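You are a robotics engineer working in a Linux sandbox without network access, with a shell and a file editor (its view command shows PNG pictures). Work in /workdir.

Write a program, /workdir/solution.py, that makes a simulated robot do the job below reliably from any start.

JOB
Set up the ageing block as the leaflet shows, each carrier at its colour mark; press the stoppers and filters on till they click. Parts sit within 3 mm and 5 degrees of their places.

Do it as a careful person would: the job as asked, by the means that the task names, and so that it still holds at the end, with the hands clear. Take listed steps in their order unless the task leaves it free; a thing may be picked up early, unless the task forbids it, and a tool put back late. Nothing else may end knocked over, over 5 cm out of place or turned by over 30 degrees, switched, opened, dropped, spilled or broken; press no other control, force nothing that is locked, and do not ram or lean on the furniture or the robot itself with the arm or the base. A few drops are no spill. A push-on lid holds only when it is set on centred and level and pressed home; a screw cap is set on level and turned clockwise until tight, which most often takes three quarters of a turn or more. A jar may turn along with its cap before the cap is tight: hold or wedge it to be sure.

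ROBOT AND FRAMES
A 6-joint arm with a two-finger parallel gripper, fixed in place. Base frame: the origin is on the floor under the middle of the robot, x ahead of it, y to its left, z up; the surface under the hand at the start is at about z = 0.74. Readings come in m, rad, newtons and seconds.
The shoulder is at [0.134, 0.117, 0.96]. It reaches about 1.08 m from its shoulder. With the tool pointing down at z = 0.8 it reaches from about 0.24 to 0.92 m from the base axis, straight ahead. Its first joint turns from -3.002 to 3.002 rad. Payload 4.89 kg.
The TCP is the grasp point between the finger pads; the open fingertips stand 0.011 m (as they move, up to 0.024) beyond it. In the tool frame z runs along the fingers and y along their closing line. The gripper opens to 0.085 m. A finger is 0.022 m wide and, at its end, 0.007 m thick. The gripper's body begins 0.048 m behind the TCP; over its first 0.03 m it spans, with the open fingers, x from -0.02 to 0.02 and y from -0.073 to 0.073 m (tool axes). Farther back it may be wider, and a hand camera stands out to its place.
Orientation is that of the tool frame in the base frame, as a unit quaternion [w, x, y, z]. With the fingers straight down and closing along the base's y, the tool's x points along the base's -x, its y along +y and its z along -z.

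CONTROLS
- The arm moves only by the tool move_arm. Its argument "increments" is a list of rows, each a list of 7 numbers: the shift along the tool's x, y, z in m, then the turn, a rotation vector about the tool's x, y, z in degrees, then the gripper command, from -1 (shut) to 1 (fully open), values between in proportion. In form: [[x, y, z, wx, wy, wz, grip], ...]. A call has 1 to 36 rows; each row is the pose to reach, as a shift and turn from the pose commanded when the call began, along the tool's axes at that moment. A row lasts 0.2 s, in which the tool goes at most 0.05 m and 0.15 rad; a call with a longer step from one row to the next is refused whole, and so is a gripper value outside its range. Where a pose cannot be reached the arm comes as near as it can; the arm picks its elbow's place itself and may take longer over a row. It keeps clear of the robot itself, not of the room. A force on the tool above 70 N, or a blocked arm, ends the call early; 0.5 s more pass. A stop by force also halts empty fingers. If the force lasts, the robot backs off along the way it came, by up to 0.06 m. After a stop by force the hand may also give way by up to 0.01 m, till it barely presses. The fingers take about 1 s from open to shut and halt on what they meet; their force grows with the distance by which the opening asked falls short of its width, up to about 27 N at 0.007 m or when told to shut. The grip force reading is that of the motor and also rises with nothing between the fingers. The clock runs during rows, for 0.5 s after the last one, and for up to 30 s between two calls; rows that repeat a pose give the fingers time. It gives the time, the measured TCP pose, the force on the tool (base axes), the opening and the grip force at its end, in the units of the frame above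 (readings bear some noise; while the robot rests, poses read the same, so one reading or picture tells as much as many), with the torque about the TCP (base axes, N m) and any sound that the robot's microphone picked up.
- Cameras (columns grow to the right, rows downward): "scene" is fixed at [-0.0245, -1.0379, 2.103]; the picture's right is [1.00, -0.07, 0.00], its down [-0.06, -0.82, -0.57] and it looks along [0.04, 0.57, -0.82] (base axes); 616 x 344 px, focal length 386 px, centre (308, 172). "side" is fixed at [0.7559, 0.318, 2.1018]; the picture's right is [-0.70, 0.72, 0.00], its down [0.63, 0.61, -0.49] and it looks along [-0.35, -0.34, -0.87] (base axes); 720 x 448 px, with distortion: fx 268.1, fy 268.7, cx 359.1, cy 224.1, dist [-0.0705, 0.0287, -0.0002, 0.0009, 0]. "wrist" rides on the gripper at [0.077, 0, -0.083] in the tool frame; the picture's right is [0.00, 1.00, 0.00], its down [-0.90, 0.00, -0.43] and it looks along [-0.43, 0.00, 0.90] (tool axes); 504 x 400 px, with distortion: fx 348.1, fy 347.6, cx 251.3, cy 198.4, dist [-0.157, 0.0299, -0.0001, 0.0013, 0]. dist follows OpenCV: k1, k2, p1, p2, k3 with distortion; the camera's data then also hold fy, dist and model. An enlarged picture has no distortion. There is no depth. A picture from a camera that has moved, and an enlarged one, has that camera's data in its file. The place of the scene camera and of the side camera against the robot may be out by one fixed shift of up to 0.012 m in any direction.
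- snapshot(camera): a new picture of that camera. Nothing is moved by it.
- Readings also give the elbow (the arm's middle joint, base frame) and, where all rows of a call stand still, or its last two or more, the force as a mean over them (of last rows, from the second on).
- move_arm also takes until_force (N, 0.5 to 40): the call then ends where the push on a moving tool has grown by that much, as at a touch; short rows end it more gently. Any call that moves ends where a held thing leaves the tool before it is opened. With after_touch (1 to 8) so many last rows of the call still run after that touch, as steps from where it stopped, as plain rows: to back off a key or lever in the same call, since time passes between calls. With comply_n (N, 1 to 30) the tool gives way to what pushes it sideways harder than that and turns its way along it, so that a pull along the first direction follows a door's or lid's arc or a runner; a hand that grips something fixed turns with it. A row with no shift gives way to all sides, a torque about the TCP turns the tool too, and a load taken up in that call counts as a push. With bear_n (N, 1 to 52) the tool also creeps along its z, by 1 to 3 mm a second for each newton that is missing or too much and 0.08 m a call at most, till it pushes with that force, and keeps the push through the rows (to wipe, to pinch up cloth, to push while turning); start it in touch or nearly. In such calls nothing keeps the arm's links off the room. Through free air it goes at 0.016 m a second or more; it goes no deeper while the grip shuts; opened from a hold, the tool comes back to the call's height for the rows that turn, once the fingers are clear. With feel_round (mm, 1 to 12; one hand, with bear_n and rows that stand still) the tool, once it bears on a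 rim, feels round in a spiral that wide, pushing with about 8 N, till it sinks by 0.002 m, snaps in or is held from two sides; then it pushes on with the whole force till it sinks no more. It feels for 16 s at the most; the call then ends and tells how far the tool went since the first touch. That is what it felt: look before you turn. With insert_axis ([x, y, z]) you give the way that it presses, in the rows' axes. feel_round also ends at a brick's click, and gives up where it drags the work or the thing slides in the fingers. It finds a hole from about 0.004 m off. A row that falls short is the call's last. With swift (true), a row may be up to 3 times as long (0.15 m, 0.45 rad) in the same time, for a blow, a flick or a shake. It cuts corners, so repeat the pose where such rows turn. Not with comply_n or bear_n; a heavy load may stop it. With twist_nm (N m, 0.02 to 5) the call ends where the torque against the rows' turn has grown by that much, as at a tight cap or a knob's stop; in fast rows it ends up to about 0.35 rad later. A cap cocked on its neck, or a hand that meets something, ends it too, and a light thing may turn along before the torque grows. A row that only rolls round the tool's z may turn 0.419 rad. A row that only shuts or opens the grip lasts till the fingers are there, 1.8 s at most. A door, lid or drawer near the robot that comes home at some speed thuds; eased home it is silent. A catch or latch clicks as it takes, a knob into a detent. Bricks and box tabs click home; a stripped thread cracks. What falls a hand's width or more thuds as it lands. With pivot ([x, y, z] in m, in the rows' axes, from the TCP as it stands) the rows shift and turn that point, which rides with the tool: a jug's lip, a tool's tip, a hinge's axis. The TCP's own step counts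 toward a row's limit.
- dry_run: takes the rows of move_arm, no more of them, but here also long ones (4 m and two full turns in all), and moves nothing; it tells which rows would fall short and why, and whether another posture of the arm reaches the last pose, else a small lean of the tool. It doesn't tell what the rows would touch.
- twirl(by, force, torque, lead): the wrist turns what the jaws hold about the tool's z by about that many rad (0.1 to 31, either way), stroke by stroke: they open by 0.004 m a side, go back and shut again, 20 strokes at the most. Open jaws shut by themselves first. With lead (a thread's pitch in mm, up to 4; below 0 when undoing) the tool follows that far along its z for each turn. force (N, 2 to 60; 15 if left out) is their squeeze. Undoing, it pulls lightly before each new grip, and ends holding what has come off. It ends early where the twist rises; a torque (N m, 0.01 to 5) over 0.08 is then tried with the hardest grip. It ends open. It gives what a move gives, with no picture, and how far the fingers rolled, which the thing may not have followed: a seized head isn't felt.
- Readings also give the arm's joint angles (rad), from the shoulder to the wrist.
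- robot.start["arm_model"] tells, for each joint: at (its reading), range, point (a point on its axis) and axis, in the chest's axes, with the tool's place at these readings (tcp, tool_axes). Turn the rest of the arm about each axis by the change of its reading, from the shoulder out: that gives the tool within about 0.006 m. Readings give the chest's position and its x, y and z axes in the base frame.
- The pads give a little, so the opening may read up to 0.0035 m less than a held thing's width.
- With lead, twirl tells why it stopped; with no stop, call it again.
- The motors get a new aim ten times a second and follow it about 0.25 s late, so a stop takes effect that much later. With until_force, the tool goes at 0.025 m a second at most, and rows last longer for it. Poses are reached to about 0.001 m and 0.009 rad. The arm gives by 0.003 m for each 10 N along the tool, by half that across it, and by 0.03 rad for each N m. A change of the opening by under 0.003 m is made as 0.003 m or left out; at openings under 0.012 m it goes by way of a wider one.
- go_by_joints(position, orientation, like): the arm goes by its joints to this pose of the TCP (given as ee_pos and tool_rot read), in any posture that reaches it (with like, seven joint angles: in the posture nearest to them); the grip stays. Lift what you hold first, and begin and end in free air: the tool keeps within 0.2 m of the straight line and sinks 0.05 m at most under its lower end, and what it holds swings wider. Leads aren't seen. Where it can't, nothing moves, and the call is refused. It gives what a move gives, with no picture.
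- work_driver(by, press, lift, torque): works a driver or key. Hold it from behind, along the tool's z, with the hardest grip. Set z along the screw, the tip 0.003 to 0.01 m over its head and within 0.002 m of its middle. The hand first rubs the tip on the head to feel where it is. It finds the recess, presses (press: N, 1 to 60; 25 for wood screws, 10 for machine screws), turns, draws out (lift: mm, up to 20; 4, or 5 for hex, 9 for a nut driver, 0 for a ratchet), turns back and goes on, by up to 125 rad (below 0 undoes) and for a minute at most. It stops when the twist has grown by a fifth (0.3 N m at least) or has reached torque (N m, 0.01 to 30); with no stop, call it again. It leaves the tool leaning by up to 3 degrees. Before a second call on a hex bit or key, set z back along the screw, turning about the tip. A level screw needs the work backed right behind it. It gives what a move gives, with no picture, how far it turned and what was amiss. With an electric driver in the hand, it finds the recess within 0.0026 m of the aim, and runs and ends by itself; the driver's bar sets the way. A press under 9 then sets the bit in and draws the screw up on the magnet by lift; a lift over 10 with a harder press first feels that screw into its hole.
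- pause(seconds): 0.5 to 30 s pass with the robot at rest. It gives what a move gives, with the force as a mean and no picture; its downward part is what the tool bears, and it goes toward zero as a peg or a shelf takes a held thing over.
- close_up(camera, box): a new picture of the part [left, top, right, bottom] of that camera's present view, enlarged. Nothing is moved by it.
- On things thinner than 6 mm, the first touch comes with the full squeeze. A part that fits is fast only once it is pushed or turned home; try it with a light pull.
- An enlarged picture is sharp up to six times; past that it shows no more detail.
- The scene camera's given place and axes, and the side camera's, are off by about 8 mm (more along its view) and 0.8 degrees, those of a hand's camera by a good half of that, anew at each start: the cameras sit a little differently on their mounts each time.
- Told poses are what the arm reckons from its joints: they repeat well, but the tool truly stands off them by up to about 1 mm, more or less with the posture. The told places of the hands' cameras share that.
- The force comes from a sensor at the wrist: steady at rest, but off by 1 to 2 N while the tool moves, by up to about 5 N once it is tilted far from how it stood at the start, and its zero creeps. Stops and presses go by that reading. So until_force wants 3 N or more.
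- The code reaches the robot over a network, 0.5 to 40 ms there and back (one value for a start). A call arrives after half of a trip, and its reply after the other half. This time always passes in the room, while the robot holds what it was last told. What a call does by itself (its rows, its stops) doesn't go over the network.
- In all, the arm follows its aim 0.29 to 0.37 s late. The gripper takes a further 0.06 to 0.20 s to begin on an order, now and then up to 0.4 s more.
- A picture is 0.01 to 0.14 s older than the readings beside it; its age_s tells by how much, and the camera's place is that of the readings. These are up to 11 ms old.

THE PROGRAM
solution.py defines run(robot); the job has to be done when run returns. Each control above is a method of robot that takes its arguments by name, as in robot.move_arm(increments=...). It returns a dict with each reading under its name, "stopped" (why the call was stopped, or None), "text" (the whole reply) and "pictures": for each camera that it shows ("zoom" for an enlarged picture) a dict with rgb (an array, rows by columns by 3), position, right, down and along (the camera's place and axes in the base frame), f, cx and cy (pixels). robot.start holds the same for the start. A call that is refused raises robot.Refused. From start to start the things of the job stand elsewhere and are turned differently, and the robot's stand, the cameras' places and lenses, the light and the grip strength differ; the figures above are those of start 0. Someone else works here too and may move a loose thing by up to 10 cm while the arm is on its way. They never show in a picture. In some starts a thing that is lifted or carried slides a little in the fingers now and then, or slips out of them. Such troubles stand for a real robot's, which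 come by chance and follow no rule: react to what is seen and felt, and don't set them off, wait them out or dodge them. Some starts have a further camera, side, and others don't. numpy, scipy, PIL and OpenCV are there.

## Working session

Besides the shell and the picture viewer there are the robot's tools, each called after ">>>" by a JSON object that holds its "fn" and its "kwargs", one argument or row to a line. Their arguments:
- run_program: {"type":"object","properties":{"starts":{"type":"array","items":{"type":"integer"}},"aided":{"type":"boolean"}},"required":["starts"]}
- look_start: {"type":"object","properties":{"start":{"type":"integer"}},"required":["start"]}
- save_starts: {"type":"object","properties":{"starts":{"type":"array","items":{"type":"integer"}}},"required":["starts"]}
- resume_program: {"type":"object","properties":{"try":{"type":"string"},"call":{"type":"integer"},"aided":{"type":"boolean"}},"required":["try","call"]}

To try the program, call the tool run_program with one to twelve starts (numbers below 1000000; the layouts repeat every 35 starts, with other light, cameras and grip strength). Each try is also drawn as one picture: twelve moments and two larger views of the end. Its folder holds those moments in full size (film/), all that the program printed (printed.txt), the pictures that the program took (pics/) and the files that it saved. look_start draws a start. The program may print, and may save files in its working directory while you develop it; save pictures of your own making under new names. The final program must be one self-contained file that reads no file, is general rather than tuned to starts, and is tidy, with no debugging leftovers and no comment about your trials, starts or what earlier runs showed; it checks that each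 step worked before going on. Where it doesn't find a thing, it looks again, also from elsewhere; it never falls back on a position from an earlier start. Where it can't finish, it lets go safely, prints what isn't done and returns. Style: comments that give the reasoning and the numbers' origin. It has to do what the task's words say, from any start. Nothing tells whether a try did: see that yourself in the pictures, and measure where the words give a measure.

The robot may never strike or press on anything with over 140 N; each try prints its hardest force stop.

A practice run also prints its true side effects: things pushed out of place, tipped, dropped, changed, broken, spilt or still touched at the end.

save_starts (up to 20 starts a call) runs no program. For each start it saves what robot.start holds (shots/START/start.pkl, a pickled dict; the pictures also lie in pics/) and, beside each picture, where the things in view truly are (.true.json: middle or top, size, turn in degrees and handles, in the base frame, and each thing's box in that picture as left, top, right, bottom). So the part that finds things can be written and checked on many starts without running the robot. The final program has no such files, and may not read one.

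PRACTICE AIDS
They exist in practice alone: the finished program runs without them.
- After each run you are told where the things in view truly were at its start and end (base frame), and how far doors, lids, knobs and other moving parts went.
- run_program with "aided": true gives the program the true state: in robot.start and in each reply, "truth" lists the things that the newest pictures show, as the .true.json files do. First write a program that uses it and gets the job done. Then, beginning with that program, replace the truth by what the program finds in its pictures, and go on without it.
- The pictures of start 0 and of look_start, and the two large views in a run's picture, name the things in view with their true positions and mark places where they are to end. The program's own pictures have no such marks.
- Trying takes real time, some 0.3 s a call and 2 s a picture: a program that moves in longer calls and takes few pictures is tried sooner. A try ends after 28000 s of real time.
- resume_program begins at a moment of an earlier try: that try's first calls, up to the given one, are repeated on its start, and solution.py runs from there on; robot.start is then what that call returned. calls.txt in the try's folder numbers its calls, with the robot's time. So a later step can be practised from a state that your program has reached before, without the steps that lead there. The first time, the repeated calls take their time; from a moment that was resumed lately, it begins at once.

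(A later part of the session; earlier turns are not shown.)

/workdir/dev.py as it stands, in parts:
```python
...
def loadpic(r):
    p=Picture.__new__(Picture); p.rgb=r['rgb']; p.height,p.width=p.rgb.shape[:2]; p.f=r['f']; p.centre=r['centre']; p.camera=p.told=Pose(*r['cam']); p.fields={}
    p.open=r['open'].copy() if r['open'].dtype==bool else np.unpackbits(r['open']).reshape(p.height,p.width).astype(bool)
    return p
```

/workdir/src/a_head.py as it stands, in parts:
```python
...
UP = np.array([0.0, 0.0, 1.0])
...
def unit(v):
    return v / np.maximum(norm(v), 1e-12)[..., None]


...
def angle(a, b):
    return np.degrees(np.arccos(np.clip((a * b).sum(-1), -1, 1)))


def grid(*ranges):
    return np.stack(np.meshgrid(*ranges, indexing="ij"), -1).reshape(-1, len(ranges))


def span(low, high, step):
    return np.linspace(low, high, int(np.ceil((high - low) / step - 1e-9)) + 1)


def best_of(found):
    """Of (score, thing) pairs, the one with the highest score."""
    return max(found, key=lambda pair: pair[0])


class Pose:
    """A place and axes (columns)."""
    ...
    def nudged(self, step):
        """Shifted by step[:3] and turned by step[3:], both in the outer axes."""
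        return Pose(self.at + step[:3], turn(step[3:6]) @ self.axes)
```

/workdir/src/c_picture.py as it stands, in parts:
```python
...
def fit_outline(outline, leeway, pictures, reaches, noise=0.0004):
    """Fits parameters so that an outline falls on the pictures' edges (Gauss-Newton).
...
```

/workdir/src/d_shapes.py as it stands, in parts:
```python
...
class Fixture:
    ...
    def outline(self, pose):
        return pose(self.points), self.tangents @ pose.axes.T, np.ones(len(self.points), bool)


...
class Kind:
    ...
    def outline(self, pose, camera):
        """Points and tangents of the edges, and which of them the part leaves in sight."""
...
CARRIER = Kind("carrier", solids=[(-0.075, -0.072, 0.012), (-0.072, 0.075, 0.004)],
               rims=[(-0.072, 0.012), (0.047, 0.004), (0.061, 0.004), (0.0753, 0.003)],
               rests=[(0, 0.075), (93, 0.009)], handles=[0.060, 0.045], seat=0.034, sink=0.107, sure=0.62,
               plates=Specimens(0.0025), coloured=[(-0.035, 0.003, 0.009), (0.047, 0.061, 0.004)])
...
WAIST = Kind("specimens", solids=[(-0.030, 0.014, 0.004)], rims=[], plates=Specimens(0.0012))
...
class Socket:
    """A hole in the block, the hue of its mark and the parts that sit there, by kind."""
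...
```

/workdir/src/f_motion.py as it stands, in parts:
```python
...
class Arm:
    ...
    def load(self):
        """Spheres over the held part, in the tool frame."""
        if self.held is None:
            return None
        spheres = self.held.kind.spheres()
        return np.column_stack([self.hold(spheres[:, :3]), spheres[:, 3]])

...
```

```bash
cd /workdir && cat src/f_motion.py src/g_survey.py; cat t.py
```

```text
# ---------------------------------------------------------------- moving and looking

class Trouble(Exception):
    """A step that didn't work and may be tried again."""


OPEN = 0.085
# Moves across the bench pass above this height: the finished block's filters reach 0.92.
CRUISE = 0.95
# The wrist camera in the tool frame, and its lean toward the fingers (from the robot's data).
LENS, LENS_LEAN = np.array([0.077, 0.0, -0.083]), 25.5
# What is looked at is put this many degrees above the picture's middle, clear of the fingers.
AIM_HIGH = 9.5
# How much a turn of each joint counts in choosing among poses.
EFFORT = np.array([1, 1, 0.7, 0.4, 0.4, 0.3])


def hand_axes(yaw, lean):
    """Fingers down, leaning by lean (degrees) toward yaw (rad), the camera on the other side."""
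    lean = np.radians(lean)
    z = np.sin(lean)[..., None] * level(yaw) - np.cos(lean)[..., None] * UP
    return frame(z, level(yaw + np.pi / 2))


def bearing(point):
    return np.arctan2(point[1] - SHOULDER[1], point[0] - SHOULDER[0])


class Arm:
    def __init__(self, robot, world):
        self.robot, self.world = robot, world
        self.reading = robot.start
        self.eye, self.lens = np.zeros(6), None
        self.asked = OPEN
        self.held, self.hold, self.grip = None, None, None
        self.clicked = False

    @property
    def pose(self):
        w, x, y, z = self.reading["tool_rot"]
        return Pose(self.reading["ee_pos"], Rotation.from_quat([x, y, z, w]).as_matrix())

    @property
    def joints(self):
        return np.delete(self.reading["joint angles"], 2)

    @property
    def opening(self):
        return self.reading["opening"]

    @property
    def force(self):
        return np.array(self.reading["contact_force"])

    def load(self):
        """Spheres over the held part, in the tool frame."""
        if self.held is None:
            return None
        spheres = self.held.kind.spheres()
        return np.column_stack([self.hold(spheres[:, :3]), spheres[:, 3]])

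    def rows(self, poses, rest=1, **options):
        """One call of move_arm through these poses, reckoned from the present reading."""
        back = self.pose.inverse()
        grip = 2 * self.asked / OPEN - 1
        steps = [back * pose for pose in poses]
        rows = [[*map(float, step.at), *map(float, np.degrees(rotvec(step.axes))), float(grip)] for step in steps]
        try:
            self.reading = self.robot.move_arm(increments=rows + rows[-1:] * rest, **options)
        except self.robot.Refused as refusal:
            raise Trouble(f"a move was refused ({refusal})")
        self.clicked |= any(word in str(self.reading.get("heard")) for word in ("snap", "click"))
        return self.reading["stopped"]

    def follow(self, poses, **options):
        """Goes through poses in calls of at most 34 rows and well under half a turn."""
        while poses:
            turned = [norm(rotvec(self.pose.axes.T @ pose.axes)) > 2.6 for pose in poses[:34]]
            count = max(turned.index(True), 1) if any(turned) else 34
            # Each call begins from a reading, which may be a little off the last row.
            first = self.between(self.pose, poses[0], 0.049, 0.147)
            if self.rows(first + poses[1:count], **options):
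                return self.reading["stopped"]
            poses = poses[count:]
        return None

    @staticmethod
    def between(start, goal, step=0.04, swing=0.12):
        shift, spin = goal.at - start.at, rotvec(goal.axes @ start.axes.T)
        count = int(np.ceil(max(norm(shift) / step, norm(spin) / swing, 1e-6)))
        return [start.nudged(np.concatenate([shift, spin]) * k / count) for k in range(1, count + 1)]

    def line(self, goal, step=0.03, **options):
        """Goes straight to goal; tells why it stopped short, if it did."""
        return self.follow(self.between(self.pose, goal, step), **options)

    def settle(self, goal, within=0.0003):
        """Takes out what is left between the reading and goal."""
        for _ in range(3):
            if norm(goal.at - self.pose.at) < within and norm(rotvec(goal.axes @ self.pose.axes.T)) < 0.003:
                break
            self.line(goal)

    def set_fingers(self, opening):
        self.asked = float(np.clip(opening, 0, OPEN))
        self.rows([self.pose], rest=2)

    def lowest(self, q):
        at, axes, _ = forward(q)
        spheres = hand_spheres(round(self.opening, 3))
        spheres = spheres if self.held is None else np.vstack([spheres, self.load()])
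        return (at[:, None, 2] + axes[:, 2] @ spheres[:, :3].T - spheres[:, 3]).min(1)

    def clearance(self, q):
        return np.minimum(*self.world.room(q, round(self.opening, 3), (self.held,), self.load()))

    def raised(self, pose, height):
        """Joint angles for the pose lifted till the hand is above height, drawn in if out of reach."""
        q = inverse(pose.at, pose.axes)[0]
        lift = max(height - self.lowest(q[None])[0], 0)
        for back in span(0, 0.3, 0.02):
            q, fits = inverse(pose.at + lift * UP - back * level(bearing(pose.at)), pose.axes)
            if fits:
                break
        return q

    def route(self, goal):
        """Joint angles along a way to goal: direct if that is clear, else by way of greater heights."""
        start, end = inverse(self.pose.at, self.pose.axes)[0], inverse(goal.at, goal.axes)[0]
        ends = self.clearance(np.array([start, end]))
        best = None
        for height in (0.0, CRUISE, CRUISE + 0.06, CRUISE + 0.12, CRUISE + 0.2):
            corners = [start, self.raised(self.pose, height), self.raised(goal, height), end]
            legs = [a + (b - a) * span(0, 1, 0.015 / max(np.abs(b - a) @ [1, 1, 0.7, 0.3, 0.3, 0.15], 0.015))[1:, None]
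                    for a, b in zip(corners, corners[1:])]
            path = np.vstack(legs)
            at = forward(path)[0]
            # Near its ends the way can't have more room than they have.
            wanted = np.minimum(0.03, np.minimum(ends[0] - 0.003 + 0.1 * norm(at - at[0]),
                                                 ends[1] - 0.003 + 0.1 * norm(at - at[-1])))
            short = (wanted - self.clearance(path)).max()
            # Things may have been moved, so a long way across never runs low.
            if norm(at[0, :2] - at[-1, :2]) > 0.1 or np.abs(end - start)[5] > 0.8:
                short = max(short, CRUISE - 0.03 - self.lowest(legs[1]).min())
            if best is None or short < best[0]:
                best = short, path
            if short <= 0:
                break
        if best[0] > 0.02:
            raise Trouble("there is no clear way for the arm")
        return best[1]

    def travel(self, goal):
        """Goes to goal through free air."""
        at, axes, _ = forward(self.route(goal))
        path, poses = [Pose(a, b) for a, b in zip(at, axes)] + [goal], [self.pose]
        for here, then in zip(path, path[1:]):
            if norm(then.at - poses[-1].at) > 0.045 or norm(rotvec(then.axes @ poses[-1].axes.T)) > 0.135:
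                poses.append(here)
        stopped = self.follow(poses[1:] + [goal])
        if stopped:
            raise Trouble(f"the arm was stopped on its way ({stopped})")

    def snapshot(self):
        self.lens = self.robot.snapshot(camera="wrist")["pictures"]["wrist"]
        return Picture(self.lens, self.pose, self.opening, self.eye)

    def close_up(self, points, margin):
        """An enlarged picture of these points with margin (m) around them."""
        lens, tool = self.lens, self.pose
        size = np.array(lens["rgb"].shape[1::-1])
        camera = Pose(tool(LENS), tool.axes @ turn([0, -np.radians(LENS_LEAN), 0]) @ turn(np.pi / 2 * UP))
        local = (camera * Pose(self.eye[:3], turn(self.eye[3:]))).inverse()(np.reshape(points, (-1, 3)))
        depth = np.maximum(local[:, 2:], 0.03)
        plane = np.clip(np.vstack([(local[:, :2] + sign * margin) / depth for sign in (-1, 1)]), -1, 1)
        pixels = plane * (1 + lens["dist"][0] * (plane ** 2).sum(1, keepdims=True)) * lens["f"] + (lens["cx"], lens["cy"])
        # Past six times an enlargement shows no more.
        half = size / 2 * np.clip((np.ptp(pixels, axis=0) / size).max(), 1 / 6, 1)
        middle = np.clip((pixels.min(0) + pixels.max(0)) / 2, half, size - half)
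        box = [int(round(v)) for v in (*(middle - half), *(middle + half))]
        return Picture(self.robot.close_up(camera="wrist", box=box)["pictures"]["zoom"], tool, self.opening, self.eye)

    def viewpoints(self, target, distances, slants=(15, 27, 39, 51, 62), yaws=span(-100, 100, 20)):
        """Free poses that look at target: (tool pose, direction of sight) for each."""
        distance, slant, yaw = grid(distances, slants, yaws).T
        yaw = bearing(target) + np.radians(yaw)
        sight = hand_axes(yaw, slant)[..., 2]
        axes = hand_axes(yaw, slant + AIM_HIGH - LENS_LEAN)
        at = target - distance[:, None] * sight - axes @ LENS
        q, fits = inverse(at, axes)
        fits[fits] = (self.clearance(q[fits]) > 0.025) & (self.lowest(q[fits]) > 0.885)
        return [(Pose(a, b), s) for a, b, s in zip(at[fits], axes[fits], sight[fits])]

    def effort(self, pose):
        """How far the joints have to turn to get there."""
        return np.abs(inverse(pose.at, pose.axes)[0] - self.joints) @ EFFORT


# ---------------------------------------------------------------- maps of level planes

class Chart:
    """A level grid over the bench, onto which pictures are laid."""

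    def __init__(self, middle, yaw, size, cell):
        self.cell = cell
        self.shape = tuple(int(length / cell) for length in size)
        self.axes = turn(yaw * UP)
        self.yaw = yaw
        self.corner = np.asarray(middle) * (1, 1, 0) - self.axes[:, :2] @ (np.array(self.shape) * cell / 2)

    def points(self, z, cells=None):
        cells = np.moveaxis(np.indices(self.shape), 0, -1) if cells is None else np.asarray(cells)
        return self.corner + z * UP + self.cell * cells @ self.axes[:, :2].T

    def cells(self, points):
        return (points - self.corner) @ self.axes[:, :2] / self.cell

    def pixels(self, picture, z):
        """Where each cell lies in the picture, by the plane's homography."""
        plane = np.column_stack([self.cell * self.axes[:, :2], self.corner + z * UP - picture.camera.at])
        across, down, depth = (picture.camera.axes.T @ plane).astype(np.float32)
        i, j = np.arange(self.shape[0], dtype=np.float32)[:, None], np.arange(self.shape[1], dtype=np.float32)
        far = np.maximum(depth[0] * i + depth[1] * j + depth[2], 1e-3)
        return np.stack([(row[0] * i + row[1] * j + row[2]) / far * np.float32(picture.f) + np.float32(middle)
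                         for row, middle in zip((across, down), picture.centre)], -1)

    def edges(self, pictures, z):
        """The pictures' mean edge directions, as they would run if they lay at height z."""
        total, count = np.zeros(self.shape, np.complex64), np.zeros(self.shape, np.float32)
        for picture in pictures:
            pixels = self.pixels(picture, z)
            rows, columns = picture.index(pixels)
            i, j = np.nonzero(picture.open[rows, columns][:-1, :-1])
            field = picture.edges(1.2)[rows[i, j], columns[i, j]]
            slope = np.sqrt(field)
            first, second = pixels[i + 1, j] - pixels[i, j], pixels[i, j + 1] - pixels[i, j]
            laid = (slope.real * first[:, 0] + slope.imag * first[:, 1]
                    + 1j * (slope.real * second[:, 0] + slope.imag * second[:, 1])) ** 2
            # Near views are sharper and count more.
            weight = np.minimum(np.abs(first[:, 0] * second[:, 1] - first[:, 1] * second[:, 0])
                                / (self.cell * 900) ** 2, 1)
            total[i, j] += weight * laid / (np.abs(laid) + 1e-9) * np.abs(field)
            count[i, j] += weight
        return total / np.maximum(count, 0.15)

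    def colours(self, pictures, z):
        """The pictures' mean log colour at height z, and which cells they show."""
        total, count = np.zeros((*self.shape, 3), np.float32), np.zeros(self.shape, np.float32)
        for picture in pictures:
            pixels = self.pixels(picture, z)
            shown = picture.open[picture.index(pixels)]
            total += np.log(sample(picture.smooth(), pixels) + 8) * shown[..., None]
            count += shown
        return total / np.maximum(count, 1)[..., None], count > 0

    def peaks(self, field, most):
        cells = np.argwhere((field == ndimage.maximum_filter(field, int(0.025 / self.cell))) & (field > 0))
        return cells[np.argsort(-field[tuple(cells.T)])[:most]]

    def scan(self, field, points, tangents, yaws, most):
        """The best places of a level outline in a field of edges: (score, point, yaw) for each."""
        spectrum = fft.fft2(field)
        best, best_yaw = np.full(self.shape, -1.0, np.float32), np.zeros(self.shape)
        for yaw in yaws:
            axes = turn((yaw - self.yaw) * UP)
            cells = np.round(points @ axes[:2].T / self.cell).astype(int)
            along = tangents @ axes[:2].T
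            stencil = np.zeros(self.shape, np.complex64)
            np.add.at(stencil, tuple(cells.T), -(along[:, 0] + 1j * along[:, 1]) ** 2 / len(points))
            score = fft.ifft2(spectrum * np.conj(fft.fft2(stencil))).real
            best_yaw[score > best] = yaw
            best = np.maximum(best, score)
        return [(best[tuple(cell)], self.points(0, cell), best_yaw[tuple(cell)]) for cell in self.peaks(best + 1, most)]


def scan_fixture(fixture, chart, pictures, yaws=np.radians(np.arange(0, 360, 4))):
    """The likeliest pose of a fixture on the chart, and its score."""
    field = chart.edges(pictures, fixture.top)
    score, at, yaw = chart.scan(field, fixture.points, fixture.tangents, yaws, 1)[0]
    return Pose(at + fixture.top * UP, turn(yaw * UP)), score


def fit_fixture(fixture, pose, pictures, reaches=(0.005, 0.003, 0.0015, 0.001), height=0.001):
    x, _, shares = fit_outline(lambda x, picture: fixture.outline(pose.nudged(x)),
                               [0.005, 0.005, height, 0, 0, 0.05], pictures, reaches)
    return pose.nudged(x), shares


def bench_chart(world):
    """A chart of all that the arm can reach on both sides of the block."""
    middle = bearing(world.fixtures[BLOCK].at)
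    return Chart(SHOULDER + 0.70 * level(middle), middle, (0.9, 1.44), 0.002)


def bench_colour(world, pictures):
    """The usual log colour round the block; it takes the camera's cast and the light out of others."""
    block = world.fixtures[BLOCK]
    colour, shown = Chart(block.at - 0.05 * level(bearing(block.at)), bearing(block.at), (0.3, 0.7), 0.005).colours(pictures, BENCH)
    return np.median(colour[shown], 0)


def find_boards(world, pictures):
    """Adds the two boards to the world, by the holes in their racks."""
    chart = bench_chart(world)
    for board in (TUBE_BOARD, CARRIER_BOARD):
        pose, _ = scan_fixture(board, chart, pictures, np.radians(np.arange(0, 360, 3)))
        pose, shares = fit_fixture(board, pose, pictures)
        # A rack looks much the same when turned round; the edge of its board tells the front.
        (x0, y0, _), (x1, y1, z) = board.boxes[1]
        points, tangents = rectangle(x0, x1, y0, y1, z, 0.005)
        ways = [pose, pose * Pose(np.zeros(3), turn(np.pi * UP))]
        pose = max(ways, key=lambda way: sum(agreement(picture, way(points), tangents @ way.axes.T, 1.5).sum()
                                             for picture in pictures))
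        if shares.max() > 0.55:
            world.fixtures[board] = pose


# ---------------------------------------------------------------- first look round

def overlook(arm, yaw, radius, height, lean):
    """A picture from above the bench, with the camera at this radius and height."""
    axes = hand_axes(yaw, lean)
    arm.travel(Pose(SHOULDER * (1, 1, 0) + radius * level(yaw) + height * UP - axes @ LENS, axes))
    return arm.snapshot()


def find_block(arm):
    """Pans along the bench from high up till the block shows."""
    first, best = bearing(arm.pose.at), (None, 0)
    for off in (0, -30, 30, -60, 60, -90, 90, -120, 120):
        yaw = np.clip(first + np.radians(off), -2.0, 2.0)
        picture = overlook(arm, yaw, 0.48, 1.30, 12)
        chart = Chart(SHOULDER + 0.72 * level(yaw), yaw, (0.8, 1.0), 0.0025)
        pose, _ = scan_fixture(BLOCK, chart, [picture])
        pose, shares = fit_fixture(BLOCK, pose, [picture], height=0.012)
        score = shares[0] * picture.shows(pose(BLOCK.points)).mean()
        best = max(best, (pose, score), key=lambda found: found[1])
        if score > 0.75:
            break
    if best[1] < 0.5:
        raise Trouble("the ageing block is not to be seen")
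    return Pose(best[0].at * (1, 1, 0) + BLOCK.top * UP, best[0].axes)


def calibrate(arm, block):
    """Finds how the camera truly sits on the hand, from views of the block from all round.

    A shift of the camera turns with the hand and one of the block doesn't, so views from many
    sides tell them apart. Returns the block's pose and the pictures."""
    views = [view for view in arm.viewpoints(block.at, (0.26, 0.30, 0.34), (12, 25, 38, 50))
             if arm.lowest(inverse(view[0].at, view[0].axes)[0][None])[0] > 0.95]
    pictures, traced = [], []
    for yaw, slant in ((-80, 25), (-40, 50), (0, 12), (0, 50), (40, 50), (80, 25), (40, 12)):
        wanted = hand_axes(bearing(block.at) + np.radians(yaw), slant)
        pose, _ = min(views, key=lambda view: angle(view[1], wanted[:, 2])
                      + 0.4 * angle(view[0].axes[:, 1], wanted[:, 1]) + 30 * abs(view[0].at[2] - 1.03))
        arm.travel(pose)
        picture = arm.close_up(block(grid((-0.13, 0.13), (-0.055, 0.04), (-0.045, 0))), 0.012)
        yaws = np.arctan2(block.axes[1, 0], block.axes[0, 0]) + np.radians(span(-6, 6, 2))
        seen, _ = scan_fixture(BLOCK, Chart(block.at, 0, (0.4, 0.4), 0.0015), [picture], yaws)
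        seen, shares = fit_fixture(BLOCK, seen, [picture], height=0.012)
        if shares[0] > 0.5 and norm(seen.at - block.at) < 0.05:
            pictures.append(picture), traced.append(picture.project(seen(BLOCK.points[::8])))
    if len(pictures) < 4:
        raise Trouble("the block can't be made out from near by")

    def seen_as(x, picture):
        """The block's pose as the uncorrected camera would have it, for block step and eye x."""
        return picture.camera * (picture.told * Pose(x[6:9], turn(x[9:]))).inverse() * block.nudged(x[:6])

    # The mount is off by some 5 mm (more along its view) and half a degree; the block's height is known.
    leeway = np.array([0.02, 0.02, 0.0005, 1e-5, 1e-5, 0.1, 0.005, 0.005, 0.012, 0.01, 0.01, 0.01])
    rough = least_squares(lambda x: np.concatenate(
        [x / leeway] + [(picture.project(seen_as(x, picture)(BLOCK.points[::8])) - pixels).ravel()
                        for picture, pixels in zip(pictures, traced)]), np.zeros(12), x_scale=leeway).x
    fine, _, _ = fit_outline(lambda x, picture: BLOCK.outline(seen_as(rough + x, picture)),
                             leeway, pictures, (0.002, 0.001, 0.001))
    x = rough + fine
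    arm.eye = x[6:]
    for picture in pictures:
        picture.mount(arm.eye)
    return block.nudged(x[:6]), pictures


def survey(arm, middle, turned=0.0):
    """Two rows of overlapping pictures of the bench on both sides of the bearing middle."""
    far = [overlook(arm, middle + np.radians(off + turned), 0.66, 1.20, 7) for off in span(-42, 42, 10.5)[::-1]]
    near = [overlook(arm, middle + np.radians(off + turned), 0.44, 1.20, 1) for off in span(-42, 42, 14)]
    return far, near

from dev import *
E=[]
for run in ('020_start2','021_start6'):
    D=pickle.load(open(f'runs/{run}/plates.pkl','rb')); B=Pose(*D['block']); by=np.degrees(np.arctan2(B.axes[1,0],B.axes[0,0]))
    for r in D['pics']:
        picture=loadpic(r); seat0=Socket('',r['x']).seat(B,CARRIER); t=(r['truth'][0]['yaw']-by+90)%180-90
        seat=seat0.nudged(np.array([.001,-.001,0,0,0,.3]))
        def fit(spin):
            x, _, shares = fit_outline(lambda x, _: WAIST.outline(seat.nudged(x + (0, 0, 0, 0, 0, spin)), picture.camera.at),
                                       (0.0015, 0.0015, 0.001, 0, 0, 0.2), [picture], (0.002, 0.001, 0.0005, 0.0003), 0.0001)
            return shares[0], x + (0, 0, 0, 0, 0, spin)
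        t0=time.time(); F=[fit(s) for s in np.radians(span(-80,90,10))]; sh,x=best_of(F)
        print(r['yaw'],round(np.degrees(x[5]+.3)-t,1),round(sh,2),round(max(f[0] for f in F if abs(np.sin(f[1][5]-x[5]))>.05),2),end=' | ')
print(time.time()-t0)
for s in (1,5,17,25):
    D=data(s); w,c=cached(s); w.cloud=c; map_clutter(w); w.bench_colour=bench_colour(w,D['far']+D['near'])
    for part,(t,P) in zip(w.parts,D['close']):
        if part.kind is CARRIER:
            sc,p=polish(w,part,part.pose,P); print(s,round(sc,2),round((np.degrees(np.arctan2(p.axes[1,0],p.axes[0,0]))-t['yaw']+90)%180-90,1),((p.at-t['centre'])*1000).round(1),end=' | ')
```

```bash
cd /workdir && cat src/h_clutter.py src/i_grips.py; cat t2.py; cat summ.py
```

```text
# ---------------------------------------------------------------- what else is in the way

def stereo_points(left, right, nearest=0.13):
    """Points on surfaces with a pattern or an edge that both pictures show."""
    base = right.camera.at - left.camera.at
    along = left.camera.axis + right.camera.axis
    x = unit(base)
    z = unit(along - (along @ x) * x)
    axes = np.column_stack([x, np.cross(z, x), z])
    # Both pictures are laid onto one plane parallel to the line between them, at 0.7 of their size.
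    f, size = 0.7 * left.f, np.array([440, 340])
    rays = (np.dstack([np.indices(size[::-1])[::-1].transpose(1, 2, 0) - size / 2, np.full(size[::-1], f)])
            @ axes.T / f)
    count = 16 * int(f * norm(base) / nearest / 16 + 1)
    images, masks = [], []
    for picture in (left, right):
        pixels = picture.project(picture.camera.at + rays)
        masks.append(picture.open[picture.index(pixels)])
        image = sample(picture.smooth(0.8), pixels).astype(np.uint8)
        images.append(cv2.copyMakeBorder(image, 0, 0, count, count, cv2.BORDER_REPLICATE))
    matcher = cv2.StereoSGBM_create(0, count, 5, P1=300, P2=2400, uniquenessRatio=15, preFilterCap=31,
                                    speckleWindowSize=60, speckleRange=1, mode=cv2.STEREO_SGBM_MODE_HH4)
    forth = matcher.compute(*images)[:, count:-count] / 16
    back = matcher.compute(*[np.ascontiguousarray(image[:, ::-1]) for image in images[::-1]])[:, ::-1][:, count:-count] / 16
    rows, columns = np.indices(forth.shape)
    match = np.clip(np.round(columns - forth).astype(int), 0, size[0] - 1)
    first = images[0][:, count:-count].astype(np.float32)
    second = sample(images[1][:, count:-count].astype(np.float32), np.dstack([columns - forth, rows]))
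    # A match counts where the pattern across the picture is above the grain and alike in both.
    a, b = (cv2.Sobel(image, -1, 1, 0) / 8 for image in (first, second))
    mean = lambda v: cv2.blur(v.sum(-1), (7, 7))
    alike = 2 * mean(a * b) / (mean(a * a) + mean(b * b) + 0.1 * left.grain() ** 2)
    whole = cv2.erode((masks[0] & masks[1][rows, match]).astype(np.uint8), np.ones((7, 7))) > 0
    good = whole & (forth > 8) & (np.abs(back[rows, match] - forth) < 1) & (alike > 0.7)
    return left.camera.at + rays[good] * (f * norm(base) / forth[good])[:, None]


def crowded(points):
    return points[cKDTree(points).query_ball_point(points, 0.012, return_length=True) > 25]


def stereo_cloud(rows):
    """Points above the bench, from neighbouring pictures in each row; lone ones are dropped."""
    points = np.vstack([stereo_points(a, b) for row in rows for a, b in zip(row, row[1:])])
    return crowded(points[(points[:, 2] > BENCH + 0.016) & (norm(points[:, :2]) < 1.35)])


def map_clutter(world, keep=True):
    """What the known things don't account for is taken as clutter; stereo smears edges by some 12 mm.

    With keep, their points are dropped for good, so that they leave no ghosts when they move."""
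    rest = world.cloud[world.gaps(world.cloud, within=0.02) > 0.014]
    world.set_clutter(crowded(rest))
    if keep:
        world.cloud = rest


# ---------------------------------------------------------------- how to take a part

class Grip:
    """One way to hold a part: its pose in the tool frame (hold), the width between the pads,
    and how far the tool leans from the part's axis (None if it is held by its end faces)."""

    def __init__(self, hold, width, cost, lean=None):
        self.hold, self.width, self.cost, self.lean = hold, width, cost, lean
        # Leaning the camera's way, a part hides its own lower end and the place it is to go.
        self.seating_cost = np.inf if lean is None else cost + (lean / 40) ** 2 + max(lean - 15, 0) / 10


def side_grips(kind, handle):
    """Grips across the part, the tool leaning to its axis by any angle."""
    low, high, radius = next(solid for solid in kind.solids if solid[0] < handle < solid[1])
    tip, line = tip_depth(2 * radius), span(low, high, 0.0005) - handle
    short = high - low < 0.02
    for lean, x, back in grid(span(-150, 150, 7.5), (-0.008, -0.004, 0.0, 0.004, 0.008) if short else (0.0,),
                              (0.001, 0.0035, 0.006, 0.009, 0.013)):
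        axis = np.array([np.sin(np.radians(lean)), 0, -np.cos(np.radians(lean))])
        anchor = np.array([x, 0, tip - back])
        # The pads touch along a line; the longer it is, the less the part can swing.
        touch = anchor + line[:, None] * axis
        depth = tip - touch[(np.abs(touch[:, 0]) < 0.010) & (touch[:, 2] < tip) & (touch[:, 2] > tip - 0.035), 2]
        length = 0.0005 * len(depth)
        if length > 0.006:
            cost = 4 * max(1 - length / (0.010 if short else 0.020), 0) + 100 * abs(x) + 10 * (kind.handles[0] - handle)
            # With the line at the pads' very ends, a thick part would be squeezed out.
            cost += (radius > 0.01) * max(1 - depth.mean() / 0.005, 0)
            yield Grip(Pose(anchor - handle * axis, frame(axis, np.array([0, 1.0, 0]))), 2 * radius, cost, lean)


def face_grips(kind):
    """Grips on the end faces of a short part, or of the dial beside its stem."""
    low, high, backs = (-kind.half, kind.half, (0.004, 0.008)) if kind.half < 0.02 else (*kind.solids[-1, :2], (-0.004,))
    for sign, back in grid((-1, 1), backs):
        axis = np.array([0, sign, 0.0])
        at = (tip_depth(high - low) - back) * UP - (low + high) / 2 * axis
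        yield Grip(Pose(at, frame(axis, np.array([1.0, 0, 0]))), high - low, 1.5)


@functools.cache
def grips(kind):
    """The grips in which only the pads meet the part."""
    ways = [grip for handle in kind.handles for grip in side_grips(kind, handle)]
    if kind not in (TUBE, CARRIER):
        ways += face_grips(kind)
    alone, fitting = World(), []
    for grip in ways:
        alone.parts = [Part(kind, grip.hold)]
        spheres = hand_spheres(grip.width)
        gap = alone.gaps(spheres[:, :3]) - spheres[:, 3]
        if gap[:FINGER_SPHERES].min() > -0.0005 and gap[FINGER_SPHERES:].min() > 0.006:
            fitting.append(grip)
    return fitting


SPINS = np.radians(np.arange(0, 360, 7.5))
# How far each finger stands off a part before it shuts and after it opens.
GAPE = 0.007
# How high a held part waits over its hole; from there the camera sees the hole past it.
HOVER = 0.025


def crowding(fingers, rest):
    """The cost of little room. Fingers are placed to about 1 mm; the rest is roughly modelled."""
    return np.where((fingers < 0.0012) | (rest < 0.005), np.inf,
                    3 * np.maximum(1 - fingers / 0.007, 0) ** 2 + 4 * np.maximum(1 - rest / 0.025, 0) ** 2)


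class Options:
    """The tool's poses for a part at one pose, by grip and by spin about the part's axis.

    The hand must also fit when raised by rise. Costs start as lower bounds from the arm's reach
    and the bench alone; weigh() adds the other things for the grips that matter."""

    def __init__(self, world, part, pose, rise, skip=(), only=None):
        if part.kind is not CARRIER and abs(pose.axis[2]) < 0.99:
            # A round part may be taken as turned so that at spin 0 the fingers close level.
            pose = Pose(pose.at, frame(pose.axis, np.cross(UP, pose.axis)))
        self.world, self.pose, self.skip, self.grips = world, pose, (part, *skip), [only] if only else grips(part.kind)
        backs = [grip.hold.inverse() for grip in self.grips]
        spun = pose.axes @ turn(np.outer(SPINS, UP))
        self.at = pose.at + np.einsum("sij,gj->gsi", spun, [back.at for back in backs])
        self.axes = spun @ np.array([back.axes for back in backs])[:, None]
        tilt = angle(self.axes[..., 2], -UP)
        self.q, fits = inverse(self.at, self.axes)
        self.above, fits_above = inverse(self.at + rise * UP, self.axes)
        slack = np.minimum(self.q - JOINT_LOW, JOINT_HIGH - self.q).min(-1)
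        self.ease = np.where(fits & fits_above & (tilt < 66), np.maximum(1 - slack / 0.2, 0)
                             + (tilt / 45) ** 2 + 0.1 * np.abs(self.q[..., 5]), np.inf)
        self.cost, self.weighed = self.ease.copy(), np.zeros(len(backs), bool)
        for g, grip in enumerate(self.grips):
            spheres = hand_spheres(grip.width)
            height = self.at[g, :, 2:] + self.axes[g, :, 2] @ spheres[:, :3].T - spheres[:, 3] - BENCH
            self.cost[g] += crowding(height[:, :FINGER_SPHERES].min(1), height[:, FINGER_SPHERES:].min(1))

    def weigh(self, g):
        spins = np.flatnonzero(np.isfinite(self.cost[g]))
        if len(spins) and not self.weighed[g]:
            q, above, width = self.q[g, spins], self.above[g, spins], self.grips[g].width
            way = np.vstack([q + share * (above - q) for share in (0, 0.4, 1)])
            fingers, rest = (room.reshape(3, -1).min(0) for room in self.world.room(way, width + 2 * GAPE, self.skip))
            fingers = np.minimum(fingers, self.world.room(q, width, self.skip)[0])
            self.cost[g, spins] = self.ease[g, spins] + crowding(fingers, rest)
        self.weighed[g] = True

    def tool(self, g, spin):
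        return Pose(self.at[g, spin], self.axes[g, spin])


class Plan:
    """Where the tool takes a part (pick) and where it lets go (drop), the part then being at goal."""

    def __init__(self, cost, grip=None, pick=None, drop=None, goal=None, seating=False):
        self.cost, self.grip, self.pick, self.drop, self.goal, self.seating = cost, grip, pick, drop, goal, seating


def plan_move(start, goal, seating, limit=np.inf, keyed=False):
    """The cheapest pair of options with one grip. A keyed part may only end half a turn on."""
    own = np.array([grip.seating_cost if seating else grip.cost for grip in start.grips])
    bound, best = own + start.cost.min(1) + goal.cost.min(1), Plan(limit)
    barred = np.where(keyed & (np.abs(np.sin(SPINS[:, None] - SPINS)) > 0.01), np.inf, 0)
    for g in np.argsort(bound):
        if bound[g] >= best.cost:
            break
        start.weigh(g)
        if own[g] + start.cost[g].min() + goal.cost[g].min() < best.cost:
            goal.weigh(g)
            total = own[g] + start.cost[g][:, None] + goal.cost[g] + barred
            i, j = np.unravel_index(total.argmin(), total.shape)
            if total[i, j] < best.cost:
                best = Plan(total[i, j], start.grips[g], start.tool(g, i), goal.tool(g, j), goal.pose, seating)
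    return best


def free_spots(world, part, away_from=None):
    """The roomiest level places among the fixtures, where there is sure to be bench."""
    corners = np.vstack([pose(grid(*fixture.boxes[1].T[:2], (0,))) for fixture, pose in world.fixtures.items()])[:, :2]
    hull = cv2.convexHull(corners.astype(np.float32))
    spots = np.array([(x, y, BENCH) for x, y in grid(*[span(a, b, 0.015) for a, b in zip(corners.min(0), corners.max(0))])
                      if cv2.pointPolygonTest(hull, (x, y), True) > 0.025])
    spots[:, 2] = world.floor(spots)
    ring = min(part.kind.half + 0.005, 0.04) * level(np.radians(np.arange(0, 360, 30)))
    spots = spots[(world.floor(spots[:, None] + ring) == spots[:, 2:]).all(1)]
    over = spots + 0.03 * UP
    room = np.minimum(world.gaps(over, (part,), boards=False), world.clutter_gaps(over))
    merit = room - 0.3 * np.maximum(np.abs(norm(spots[:, :2] - SHOULDER[:2]) - 0.62) - 0.1, 0)
    if away_from is not None:
        merit -= np.maximum(0.3 - norm(spots - away_from), 0)
    chosen = []
    for k in np.argsort(-merit):
        if len(chosen) < 3 and all(norm(spots[k] - spot) > 0.06 for spot in chosen):
            chosen.append(spots[k])
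    return chosen


def halts(world, part, most_tilt=100, away_from=None):
    """Free poses in which a part may be set down; a lying one with its top end about toward the robot."""
    spheres = part.kind.spheres()
    for spot in free_spots(world, part, away_from):
        for tilt, height in part.kind.rests:
            for off in () if tilt > most_tilt else (140, -140, 105, -105) if tilt % 180 else (0,):
                pose = Pose(spot + height * UP, tilted(tilt, bearing(spot) + np.radians(off)))
                centres = pose(spheres[:, :3])
                room = np.minimum(world.gaps(centres, (part,), boards=False), world.clutter_gaps(centres))
                if (room - spheres[:, 3]).min() > 0.012 and world.floor(centres).max() <= spot[2]:
                    yield pose


def plan_seating(world, part, seat, skip=()):
    """Straight to the seat if that goes well enough; else to a free spot, to be taken anew."""
    start, end = Options(world, part, part.pose, 0.05, skip), Options(world, part, seat, part.kind.sink + HOVER)
    keyed = part.kind is CARRIER
    best = plan_move(start, end, True, keyed=keyed)
    # A halt on the way is worth about as much as a grip that leans by 60 degrees.
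    detour = 3.5
    for halt in halts(world, part) if best.cost > detour + 2 else ():
        between = Options(world, part, halt, 0.05)
        first = plan_move(start, between, False, 2 * (best.cost - detour))
        if first.grip:
            then = plan_move(between, end, True, best.cost - detour - first.cost / 2, keyed)
            if then.grip:
                first.cost = detour + first.cost / 2 + then.cost
                best = first
    return best
import pickle,numpy as np
O={}
for h in (0,1): O.update(pickle.load(open(f'cache/det{h}.pkl','rb')))
for k in ('carrier','stopper','filter','tube','thermometer'):
    print(k); line=[]
    for (s,n),R in sorted(O.items()):
        if n!=k: continue
        good={}
        for r in R:
            if r[5]<.006 and r[6]<15: good[r[4]]=max(good.get(r[4],0),r[1])
        far=max([r[1] for r in R if r[5]>.03]+[0]); 
        wrong=[r for r in R if not(r[5]<.006 and r[6]<15) and r[5]<=.03 and r[1]>good.get(r[4],0)]
        n=1 if k=='thermometer' else 3
        flag='' if len(good)==n and min(good.values())>far and not wrong else ' <<'+str([(round(r[1],2),round(r[5]*1000),round(r[6])) for r in wrong])
        line.append(f"{s}:{len(good)} {min(good.values(),default=0):.2f}/{far:.2f}{flag}")
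    print(' | '.join(line))
import sys,re,glob,numpy as np
# summ.py run [start]: anomalies in the logs
def nums(s): return [float(x) for x in re.findall(r'-?\d+\.?\d*(?:e-?\d+)?',re.sub(r'\[n\d+\]|np.float\d+','',s))]
for d in sorted(glob.glob(f'runs/{int(sys.argv[1]):03d}_start{sys.argv[2] if len(sys.argv)>2 else "*"}'),key=lambda d:int(d.split('start')[1])):
    print('==',d); tw=[]
    for l in open(d+'/log.txt'):
        w=l.split(); 
        if len(w)<2 or not w[0].isdigit(): continue
        k=w[1]; n=nums(l)[1:]; show=False
        if k in('TROUBLE','rim','felt','blocked','gone','block','doubtful','set','aside'): show=True
        if k=='!!' and 'snap' not in l: show=True
        if k=='held': show=n[0]<.5 or np.linalg.norm(n[1:4])>1.5 or np.linalg.norm(n[4:7])>3
        if k=='taken': show=n[0]<.45 or np.linalg.norm(n[1:4])>2.5
        if k=='hover': show=n[0]<.4 or n[1]>.002
        if k=='target': show=n[0]<.5 or np.linalg.norm(n[1:4])>2
        if k=='sits': show=np.mean(n[:2])<.5 or np.linalg.norm(n[2:5])>2.2 or n[5]>2.5
        if k=='inspect': show=n[0]<{'thermometer':.42,'tube':.75,'carrier':.7,'stopper':.78,'filter':.93}[w[2]]
        if k=='plan': show=n[0]>5
        if k=='push': show=n[0]>22 or (n[0]>6 and n[0]<15)
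        if k=='twist': tw.append(f"{n[0]:.1f}"+(f"/{n[-1]:.0f}" if 'TRUE' in l and '[]' not in l else '')); show=n[1]<.42
        if k=='end': print('  twists',' '.join(tw),'real',round(n[0]))
        if show: print(' ',re.sub(r'\s+',' ',l.replace('np.float64','').replace('; the commanded pose is now the measured one',''))[:150])
```

```bash
cd /workdir && cat > t.py <<'EOF'
from dev import *
run=('020_start2','021_start6')[int(sys.argv[1])]
D=pickle.load(open(f'runs/{run}/plates.pkl','rb')); B=Pose(*D['block']); by=np.degrees(np.arctan2(B.axes[1,0],B.axes[0,0]))
for r in D['pics']:
    picture=loadpic(r); seat0=Socket('',r['x']).seat(B,CARRIER); t=(r['truth'][0]['yaw']-by+90)%180-90
    sight=unit(seat0.at-picture.camera.at); offface=np.degrees(np.arcsin(abs(unit(sight*(1,1,0))@seat0.axes[:,0])))
    out=[]
    for d in (.3,.0,-.12,.9):
        seat=seat0.nudged(np.array([.001,-.001,0,0,0,d]))
        def fit(start):
            x, _, shares = fit_outline(lambda x, _: WAIST.outline(seat.nudged(start + x), picture.camera.at),
                                       (0.0015, 0.0015, 0.001, 0, 0, 0.2), [picture], (0.002, 0.001, 0.0005, 0.0003), 0.0001)
            return shares[0], start + x
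        t0=time.time(); sh,x=best_of([fit(np.array([0,0,0,0,0,s])) for s in np.radians(span(-80,90,10))]); e1=np.degrees(x[5]+d)-t
        sh2,x=best_of([fit(x+(0,0,0,0,0,s)) for s in np.radians(span(-12,12,4))])
        out.append(f"{(e1+90)%180-90:5.1f} {sh:.2f} -> {(np.degrees(x[5]+d)-t+90)%180-90:5.1f} {sh2:.2f}")
    print(f"{offface:3.0f} {angle(sight,-UP):3.0f} t={t:5.1f}",' | '.join(out))
print(time.time()-t0)
EOF
export OMP_NUM_THREADS=1 OPENBLAS_NUM_THREADS=1; (python3 t.py 0 > o0 & python3 t.py 1 > o1; wait); cat o0 o1
```

```text
  5  66 t= -1.1  -5.7 0.66 ->   0.2 0.79 |   0.3 0.79 ->   0.3 0.79 |   0.3 0.79 ->   0.3 0.79 |   0.3 0.79 ->   0.3 0.79
 25  66 t= -1.1   0.9 0.58 ->   0.6 0.84 |  18.7 0.47 ->  18.8 0.48 |  18.6 0.48 ->  18.8 0.48 |  18.5 0.48 ->  18.7 0.48
 35  65 t= -1.1   0.1 0.83 ->   0.1 0.84 |   0.1 0.83 ->   0.1 0.84 |   0.1 0.83 ->   0.1 0.84 |   0.1 0.83 ->   0.1 0.84
 46  66 t= -1.1   0.5 0.71 ->   0.5 0.71 |   0.5 0.71 ->   0.5 0.71 |   0.5 0.71 ->   0.5 0.71 |   0.5 0.71 ->   0.5 0.71
 45  71 t= -1.1  -0.0 0.84 ->  -0.1 0.84 |  -0.0 0.84 ->  -0.1 0.84 |  -0.0 0.84 ->  -0.1 0.84 |  -0.0 0.84 ->  -0.1 0.84
  0  66 t= -1.1  -0.1 0.68 ->  -0.1 0.68 |  -0.0 0.68 ->  -0.1 0.68 |  -0.0 0.68 ->  -0.1 0.68 |  -0.0 0.68 ->  -0.1 0.68
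 30  65 t= -1.1  -0.1 0.79 ->  -0.1 0.79 |  -0.1 0.79 ->  -0.1 0.79 |  -0.1 0.79 ->  -0.1 0.79 |  -0.1 0.79 ->  -0.1 0.79
 30  65 t= -1.1  -0.1 0.82 ->  -0.1 0.82 |  -0.1 0.82 ->  -0.1 0.82 |  -0.1 0.82 ->  -0.1 0.82 |  -0.1 0.82 ->  -0.1 0.82
 50  65 t= -1.1   0.3 0.71 ->   0.3 0.71 |   0.3 0.71 ->   0.3 0.71 |   0.3 0.71 ->   0.3 0.71 |   0.3 0.71 ->   0.3 0.71
 69  58 t= -1.1   5.3 0.56 ->   5.4 0.56 |   1.9 0.56 ->   1.9 0.56 |   1.9 0.57 ->   1.9 0.56 |   4.7 0.56 ->   5.3 0.56
 50  65 t= -1.1  -0.5 0.77 ->  -0.5 0.77 |  -0.5 0.77 ->  -0.5 0.77 |  -0.5 0.77 ->  -0.5 0.77 |  -0.5 0.77 ->  -0.5 0.77
  7  66 t= -0.1   0.1 0.76 ->   0.1 0.76 |   0.1 0.76 ->   0.1 0.76 |   0.1 0.76 ->   0.1 0.76 |   0.1 0.77 ->   0.1 0.76
 24  65 t= -0.1   0.0 0.80 ->   0.1 0.80 |  -0.0 0.81 ->   0.1 0.80 |  -0.0 0.80 ->   0.1 0.80 |  -0.0 0.80 ->   0.1 0.80
 37  65 t= -0.1   0.0 0.85 ->  -0.0 0.85 |   0.0 0.85 ->  -0.0 0.85 |  -0.0 0.85 ->  -0.0 0.85 |   0.0 0.85 ->  -0.1 0.85
 44  65 t= -0.1   0.2 0.72 ->   0.2 0.72 |   0.2 0.72 ->   0.2 0.72 |   0.2 0.72 ->   0.2 0.72 |   0.2 0.72 ->   0.2 0.72
 63  58 t= -0.1   4.5 0.66 ->  -0.0 0.63 |   0.1 0.63 ->  -1.7 0.63 |   0.1 0.62 ->  -0.1 0.63 |   0.1 0.63 ->  -1.7 0.64
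 57  65 t= -0.1  -0.4 0.70 ->  -0.4 0.70 |  -0.4 0.70 ->  -0.4 0.70 |  -0.4 0.70 ->  -0.4 0.70 |  -0.4 0.70 ->  -0.4 0.70
0.2168893814086914
  2  64 t= -2.0   0.3 0.71 ->   0.3 0.71 |   0.3 0.71 ->   0.3 0.71 |   0.3 0.71 ->   0.3 0.71 |   0.3 0.71 ->   0.3 0.71
  3  64 t= -2.0   0.4 0.68 ->   0.4 0.68 |   0.4 0.68 ->   0.4 0.68 |   0.4 0.68 ->   0.4 0.68 |   0.4 0.68 ->   0.4 0.68
 17  57 t= -2.0   0.4 0.77 ->   0.4 0.77 |   0.4 0.77 ->   0.4 0.77 |   0.4 0.77 ->   0.4 0.77 |   0.4 0.77 ->   0.4 0.77
 28  63 t= -2.0   0.4 0.77 ->   0.4 0.77 |   0.4 0.77 ->   0.4 0.77 |   0.4 0.77 ->   0.4 0.77 |   0.4 0.77 ->   0.4 0.77
 33  64 t= -2.0   0.3 0.74 ->   0.3 0.74 |   0.3 0.74 ->   0.3 0.74 |   0.3 0.74 ->   0.3 0.74 |   0.4 0.74 ->   0.3 0.74
 48  63 t= -2.0   0.8 0.70 ->   0.9 0.70 |   0.8 0.70 ->   0.8 0.70 |   0.8 0.70 ->   0.9 0.70 |   0.8 0.70 ->   0.8 0.70
 42  70 t= -2.0   0.2 0.72 ->   0.2 0.72 |   0.3 0.73 ->   0.2 0.72 |   0.2 0.73 ->   0.2 0.72 |   0.2 0.73 ->   0.2 0.72
  2  63 t= -2.0  -0.5 0.54 ->  -0.5 0.54 |  -0.5 0.53 ->  -0.5 0.54 |  -0.5 0.54 ->  -0.5 0.54 |  -0.5 0.53 ->  -0.5 0.54
  2  64 t= -2.0  -0.4 0.67 ->  -0.4 0.67 |  -0.4 0.67 ->  -0.4 0.67 |  -0.4 0.67 ->  -0.4 0.67 |  -0.4 0.67 ->  -0.4 0.67
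 12  64 t= -2.0  -0.5 0.68 ->  -0.5 0.67 |  -0.5 0.67 ->  -0.5 0.68 |  -0.5 0.67 ->  -0.5 0.67 |  -0.5 0.67 ->  -0.5 0.68
 28  56 t= -2.0  -0.3 0.75 ->  -0.3 0.75 |  -0.3 0.75 ->  -0.3 0.75 |  -0.3 0.75 ->  -0.3 0.75 |  -0.3 0.75 ->  -0.3 0.75
 28  63 t= -2.0  -0.2 0.75 ->  -0.2 0.74 |  -0.2 0.74 ->  -0.2 0.75 |  -0.2 0.74 ->  -0.2 0.75 |  -0.2 0.74 ->  -0.2 0.75
 32  63 t= -2.0  -0.3 0.73 ->  -0.4 0.73 |  -0.3 0.73 ->  -0.4 0.73 |  -0.3 0.73 ->  -0.4 0.73 |  -0.3 0.73 ->  -0.4 0.73
 49  63 t= -2.0   0.1 0.69 ->   0.2 0.69 |   0.2 0.69 ->   0.2 0.69 |   0.2 0.70 ->   0.2 0.69 |   0.2 0.69 ->   0.2 0.69
 52  63 t= -2.0  -0.7 0.66 ->  -0.7 0.66 |  -0.7 0.66 ->  -0.7 0.66 |  -0.7 0.67 ->  -0.7 0.66 |  -0.7 0.66 ->  -0.7 0.66
  1  63 t=  2.0  -0.2 0.74 ->  -0.2 0.74 |  -0.2 0.74 ->  -0.2 0.74 |  -0.2 0.74 ->  -0.2 0.74 |  -0.2 0.74 ->  -0.2 0.74
  2  63 t=  2.0  -0.2 0.71 ->  -0.2 0.71 |  -0.2 0.71 ->  -0.2 0.71 |  -0.2 0.71 ->  -0.2 0.71 |  -0.2 0.71 ->  -0.2 0.71
 10  63 t=  2.0  -0.1 0.76 ->  -0.2 0.76 |  -0.1 0.76 ->  -0.2 0.76 |  -0.1 0.76 ->  -0.2 0.76 |  -0.1 0.76 ->  -0.2 0.76
 29  63 t=  2.0  -0.1 0.76 ->  -0.1 0.76 |  -0.1 0.76 ->  -0.1 0.76 |  -0.1 0.76 ->  -0.1 0.76 |  -0.1 0.76 ->  -0.1 0.76
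 29  64 t=  2.0  -0.1 0.69 ->  -0.1 0.69 |  -0.1 0.69 ->  -0.1 0.69 |  -0.1 0.69 ->  -0.1 0.69 |  -0.1 0.69 ->  -0.1 0.69
 31  64 t=  2.0  -0.2 0.70 ->  -0.2 0.70 |  -0.2 0.70 ->  -0.2 0.70 |  -0.2 0.70 ->  -0.2 0.70 |  -0.2 0.70 ->  -0.2 0.70
 29  63 t=  2.0  -0.1 0.75 ->  -0.1 0.75 |  -0.1 0.75 ->  -0.1 0.75 |  -0.1 0.75 ->  -0.1 0.75 |  -0.0 0.75 ->  -0.1 0.75
 49  64 t=  2.0   0.3 0.72 ->   0.4 0.72 |   0.3 0.72 ->   0.4 0.72 |   0.3 0.72 ->   0.4 0.72 |   0.3 0.72 ->   0.4 0.72
 51  64 t=  2.0  -0.6 0.64 ->  -0.6 0.65 |  -0.6 0.64 ->  -0.6 0.65 |  -0.6 0.65 ->  -0.6 0.65 |  -0.6 0.64 ->  -0.5 0.65
0.2051093578338623
```

```bash
cd /workdir && cat > t.py <<'EOF'
from dev import *
run=('020_start2','021_start6')[int(sys.argv[1])]
D=pickle.load(open(f'runs/{run}/plates.pkl','rb')); B=Pose(*D['block']); by=np.degrees(np.arctan2(B.axes[1,0],B.axes[0,0]))
rng=np.random.default_rng(0)
for r in D['pics']:
    picture=loadpic(r); seat0=Socket('',r['x']).seat(B,CARRIER); t=(r['truth'][0]['yaw']-by+90)%180-90
    sight=unit(seat0.at-picture.camera.at); offface=np.degrees(np.arcsin(abs(unit(sight*(1,1,0))@seat0.axes[:,0])))
    out=[]
    for d in (.3,.0,-.12,.9):
        seat=seat0.nudged(np.array([*rng.uniform(-.0015,.0015,2),0,0,0,d]))
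        def fit(start):
            x, _, shares = fit_outline(lambda x, _: WAIST.outline(seat.nudged(start + x), picture.camera.at),
                                       (0.0015, 0.0015, 0.001, 0, 0, 0.2), [picture], (0.002, 0.001, 0.0005, 0.0003), 0.0001)
            return shares[0], start + x
        across=unit(np.cross(sight,UP))
        t0=time.time(); sh,x=best_of([fit(np.array([*(a*across),0,0,s])) for a,s in grid((-.0015,0,.0015),np.radians(np.arange(-90,90,6)))])
        out.append(f"{(np.degrees(x[5]+d)-t+90)%180-90:5.1f} {sh:.2f}")
    print(f"{offface:3.0f}",' '.join(out),end=' || ')
print(time.time()-t0)
EOF
export OMP_NUM_THREADS=1 OPENBLAS_NUM_THREADS=1; (python3 t.py 0 > o0 & python3 t.py 1 > o1; wait); cat o0 o1 | sed 's/||/\n/g'
```

```text
  5   0.3 0.79   0.3 0.78   0.3 0.79   0.3 0.79 
  25   0.4 0.84   0.4 0.84   0.4 0.84   0.4 0.84 
  35   0.1 0.84   0.1 0.83   0.1 0.83   0.1 0.84 
  46   0.5 0.71   0.5 0.71   0.5 0.71   0.5 0.71 
  45  -0.1 0.84  -0.1 0.84  -0.1 0.84   0.0 0.84 
   0  -0.0 0.68  -0.1 0.68  -0.0 0.68  -0.0 0.68 
  30  -0.1 0.79  -0.1 0.79  -0.1 0.79  -0.1 0.79 
  30  -0.1 0.82  -0.1 0.82  -0.1 0.82  -0.1 0.82 
  50   0.3 0.71   0.3 0.71   0.3 0.71   0.3 0.71 
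  69   5.4 0.58   5.3 0.58   5.4 0.58   4.0 0.59 
  50  -0.5 0.77  -0.5 0.77  -0.5 0.77  -0.5 0.77 
   7   0.1 0.76   0.1 0.76   0.1 0.76   0.1 0.76 
  24   0.0 0.81  -0.0 0.81   0.0 0.80  -0.0 0.80 
  37  -0.0 0.85  -0.0 0.85  -0.0 0.85   0.0 0.85 
  44   0.2 0.72   0.2 0.72   0.2 0.72   0.2 0.72 
  63   4.4 0.67   4.4 0.66   4.5 0.67   4.5 0.66 
  57  -0.4 0.70  -0.4 0.70  -0.4 0.70  -0.4 0.70 
 0.744081974029541
  2   0.3 0.71   0.3 0.71   0.2 0.71   0.3 0.71 
   3   0.4 0.69   0.6 0.70   0.4 0.68   0.4 0.68 
  17   0.4 0.77   0.4 0.77   0.4 0.77   0.4 0.77 
  28   0.4 0.78   0.4 0.77   0.4 0.77   0.4 0.77 
  33   0.3 0.74   0.3 0.74   0.4 0.74   0.3 0.74 
  48   0.8 0.70   0.8 0.70   0.8 0.70   0.8 0.70 
  42   0.2 0.73   0.2 0.73   0.2 0.73   0.2 0.73 
   2  -0.5 0.54  -0.5 0.54  -0.5 0.54  -0.5 0.54 
   2  -0.4 0.67  -0.3 0.67  -0.4 0.67  -0.4 0.67 
  12  -0.6 0.68  -0.5 0.68  -0.6 0.68  -0.5 0.67 
  28  -0.3 0.75  -0.3 0.75  -0.3 0.75  -0.3 0.75 
  28  -0.1 0.75  -0.2 0.75  -0.2 0.74  -0.2 0.75 
  32  -0.3 0.73  -0.3 0.73  -0.3 0.73  -0.3 0.73 
  49   0.1 0.69   0.2 0.69   0.2 0.69   0.2 0.69 
  52  -0.7 0.67  -0.7 0.67  -0.7 0.67  -0.8 0.66 
   1  -0.2 0.74  -0.2 0.74  -0.2 0.74  -0.2 0.74 
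   2  -0.1 0.71  -0.2 0.71  -0.2 0.71  -0.2 0.71 
  10  -0.2 0.76  -0.1 0.76  -0.1 0.76  -0.1 0.76 
  29  -0.1 0.76  -0.1 0.76  -0.1 0.76  -0.1 0.76 
  29  -0.1 0.69  -0.1 0.69  -0.1 0.69  -0.1 0.69 
  31  -0.2 0.71  -0.2 0.71  -0.2 0.71  -0.2 0.71 
  29  -0.1 0.75  -0.2 0.75  -0.1 0.75  -0.1 0.75 
  49   0.4 0.72   0.3 0.72   0.4 0.72   0.4 0.72 
  51  -0.6 0.65  -0.6 0.65  -0.5 0.65  -0.6 0.65 
 0.7298245429992676
```

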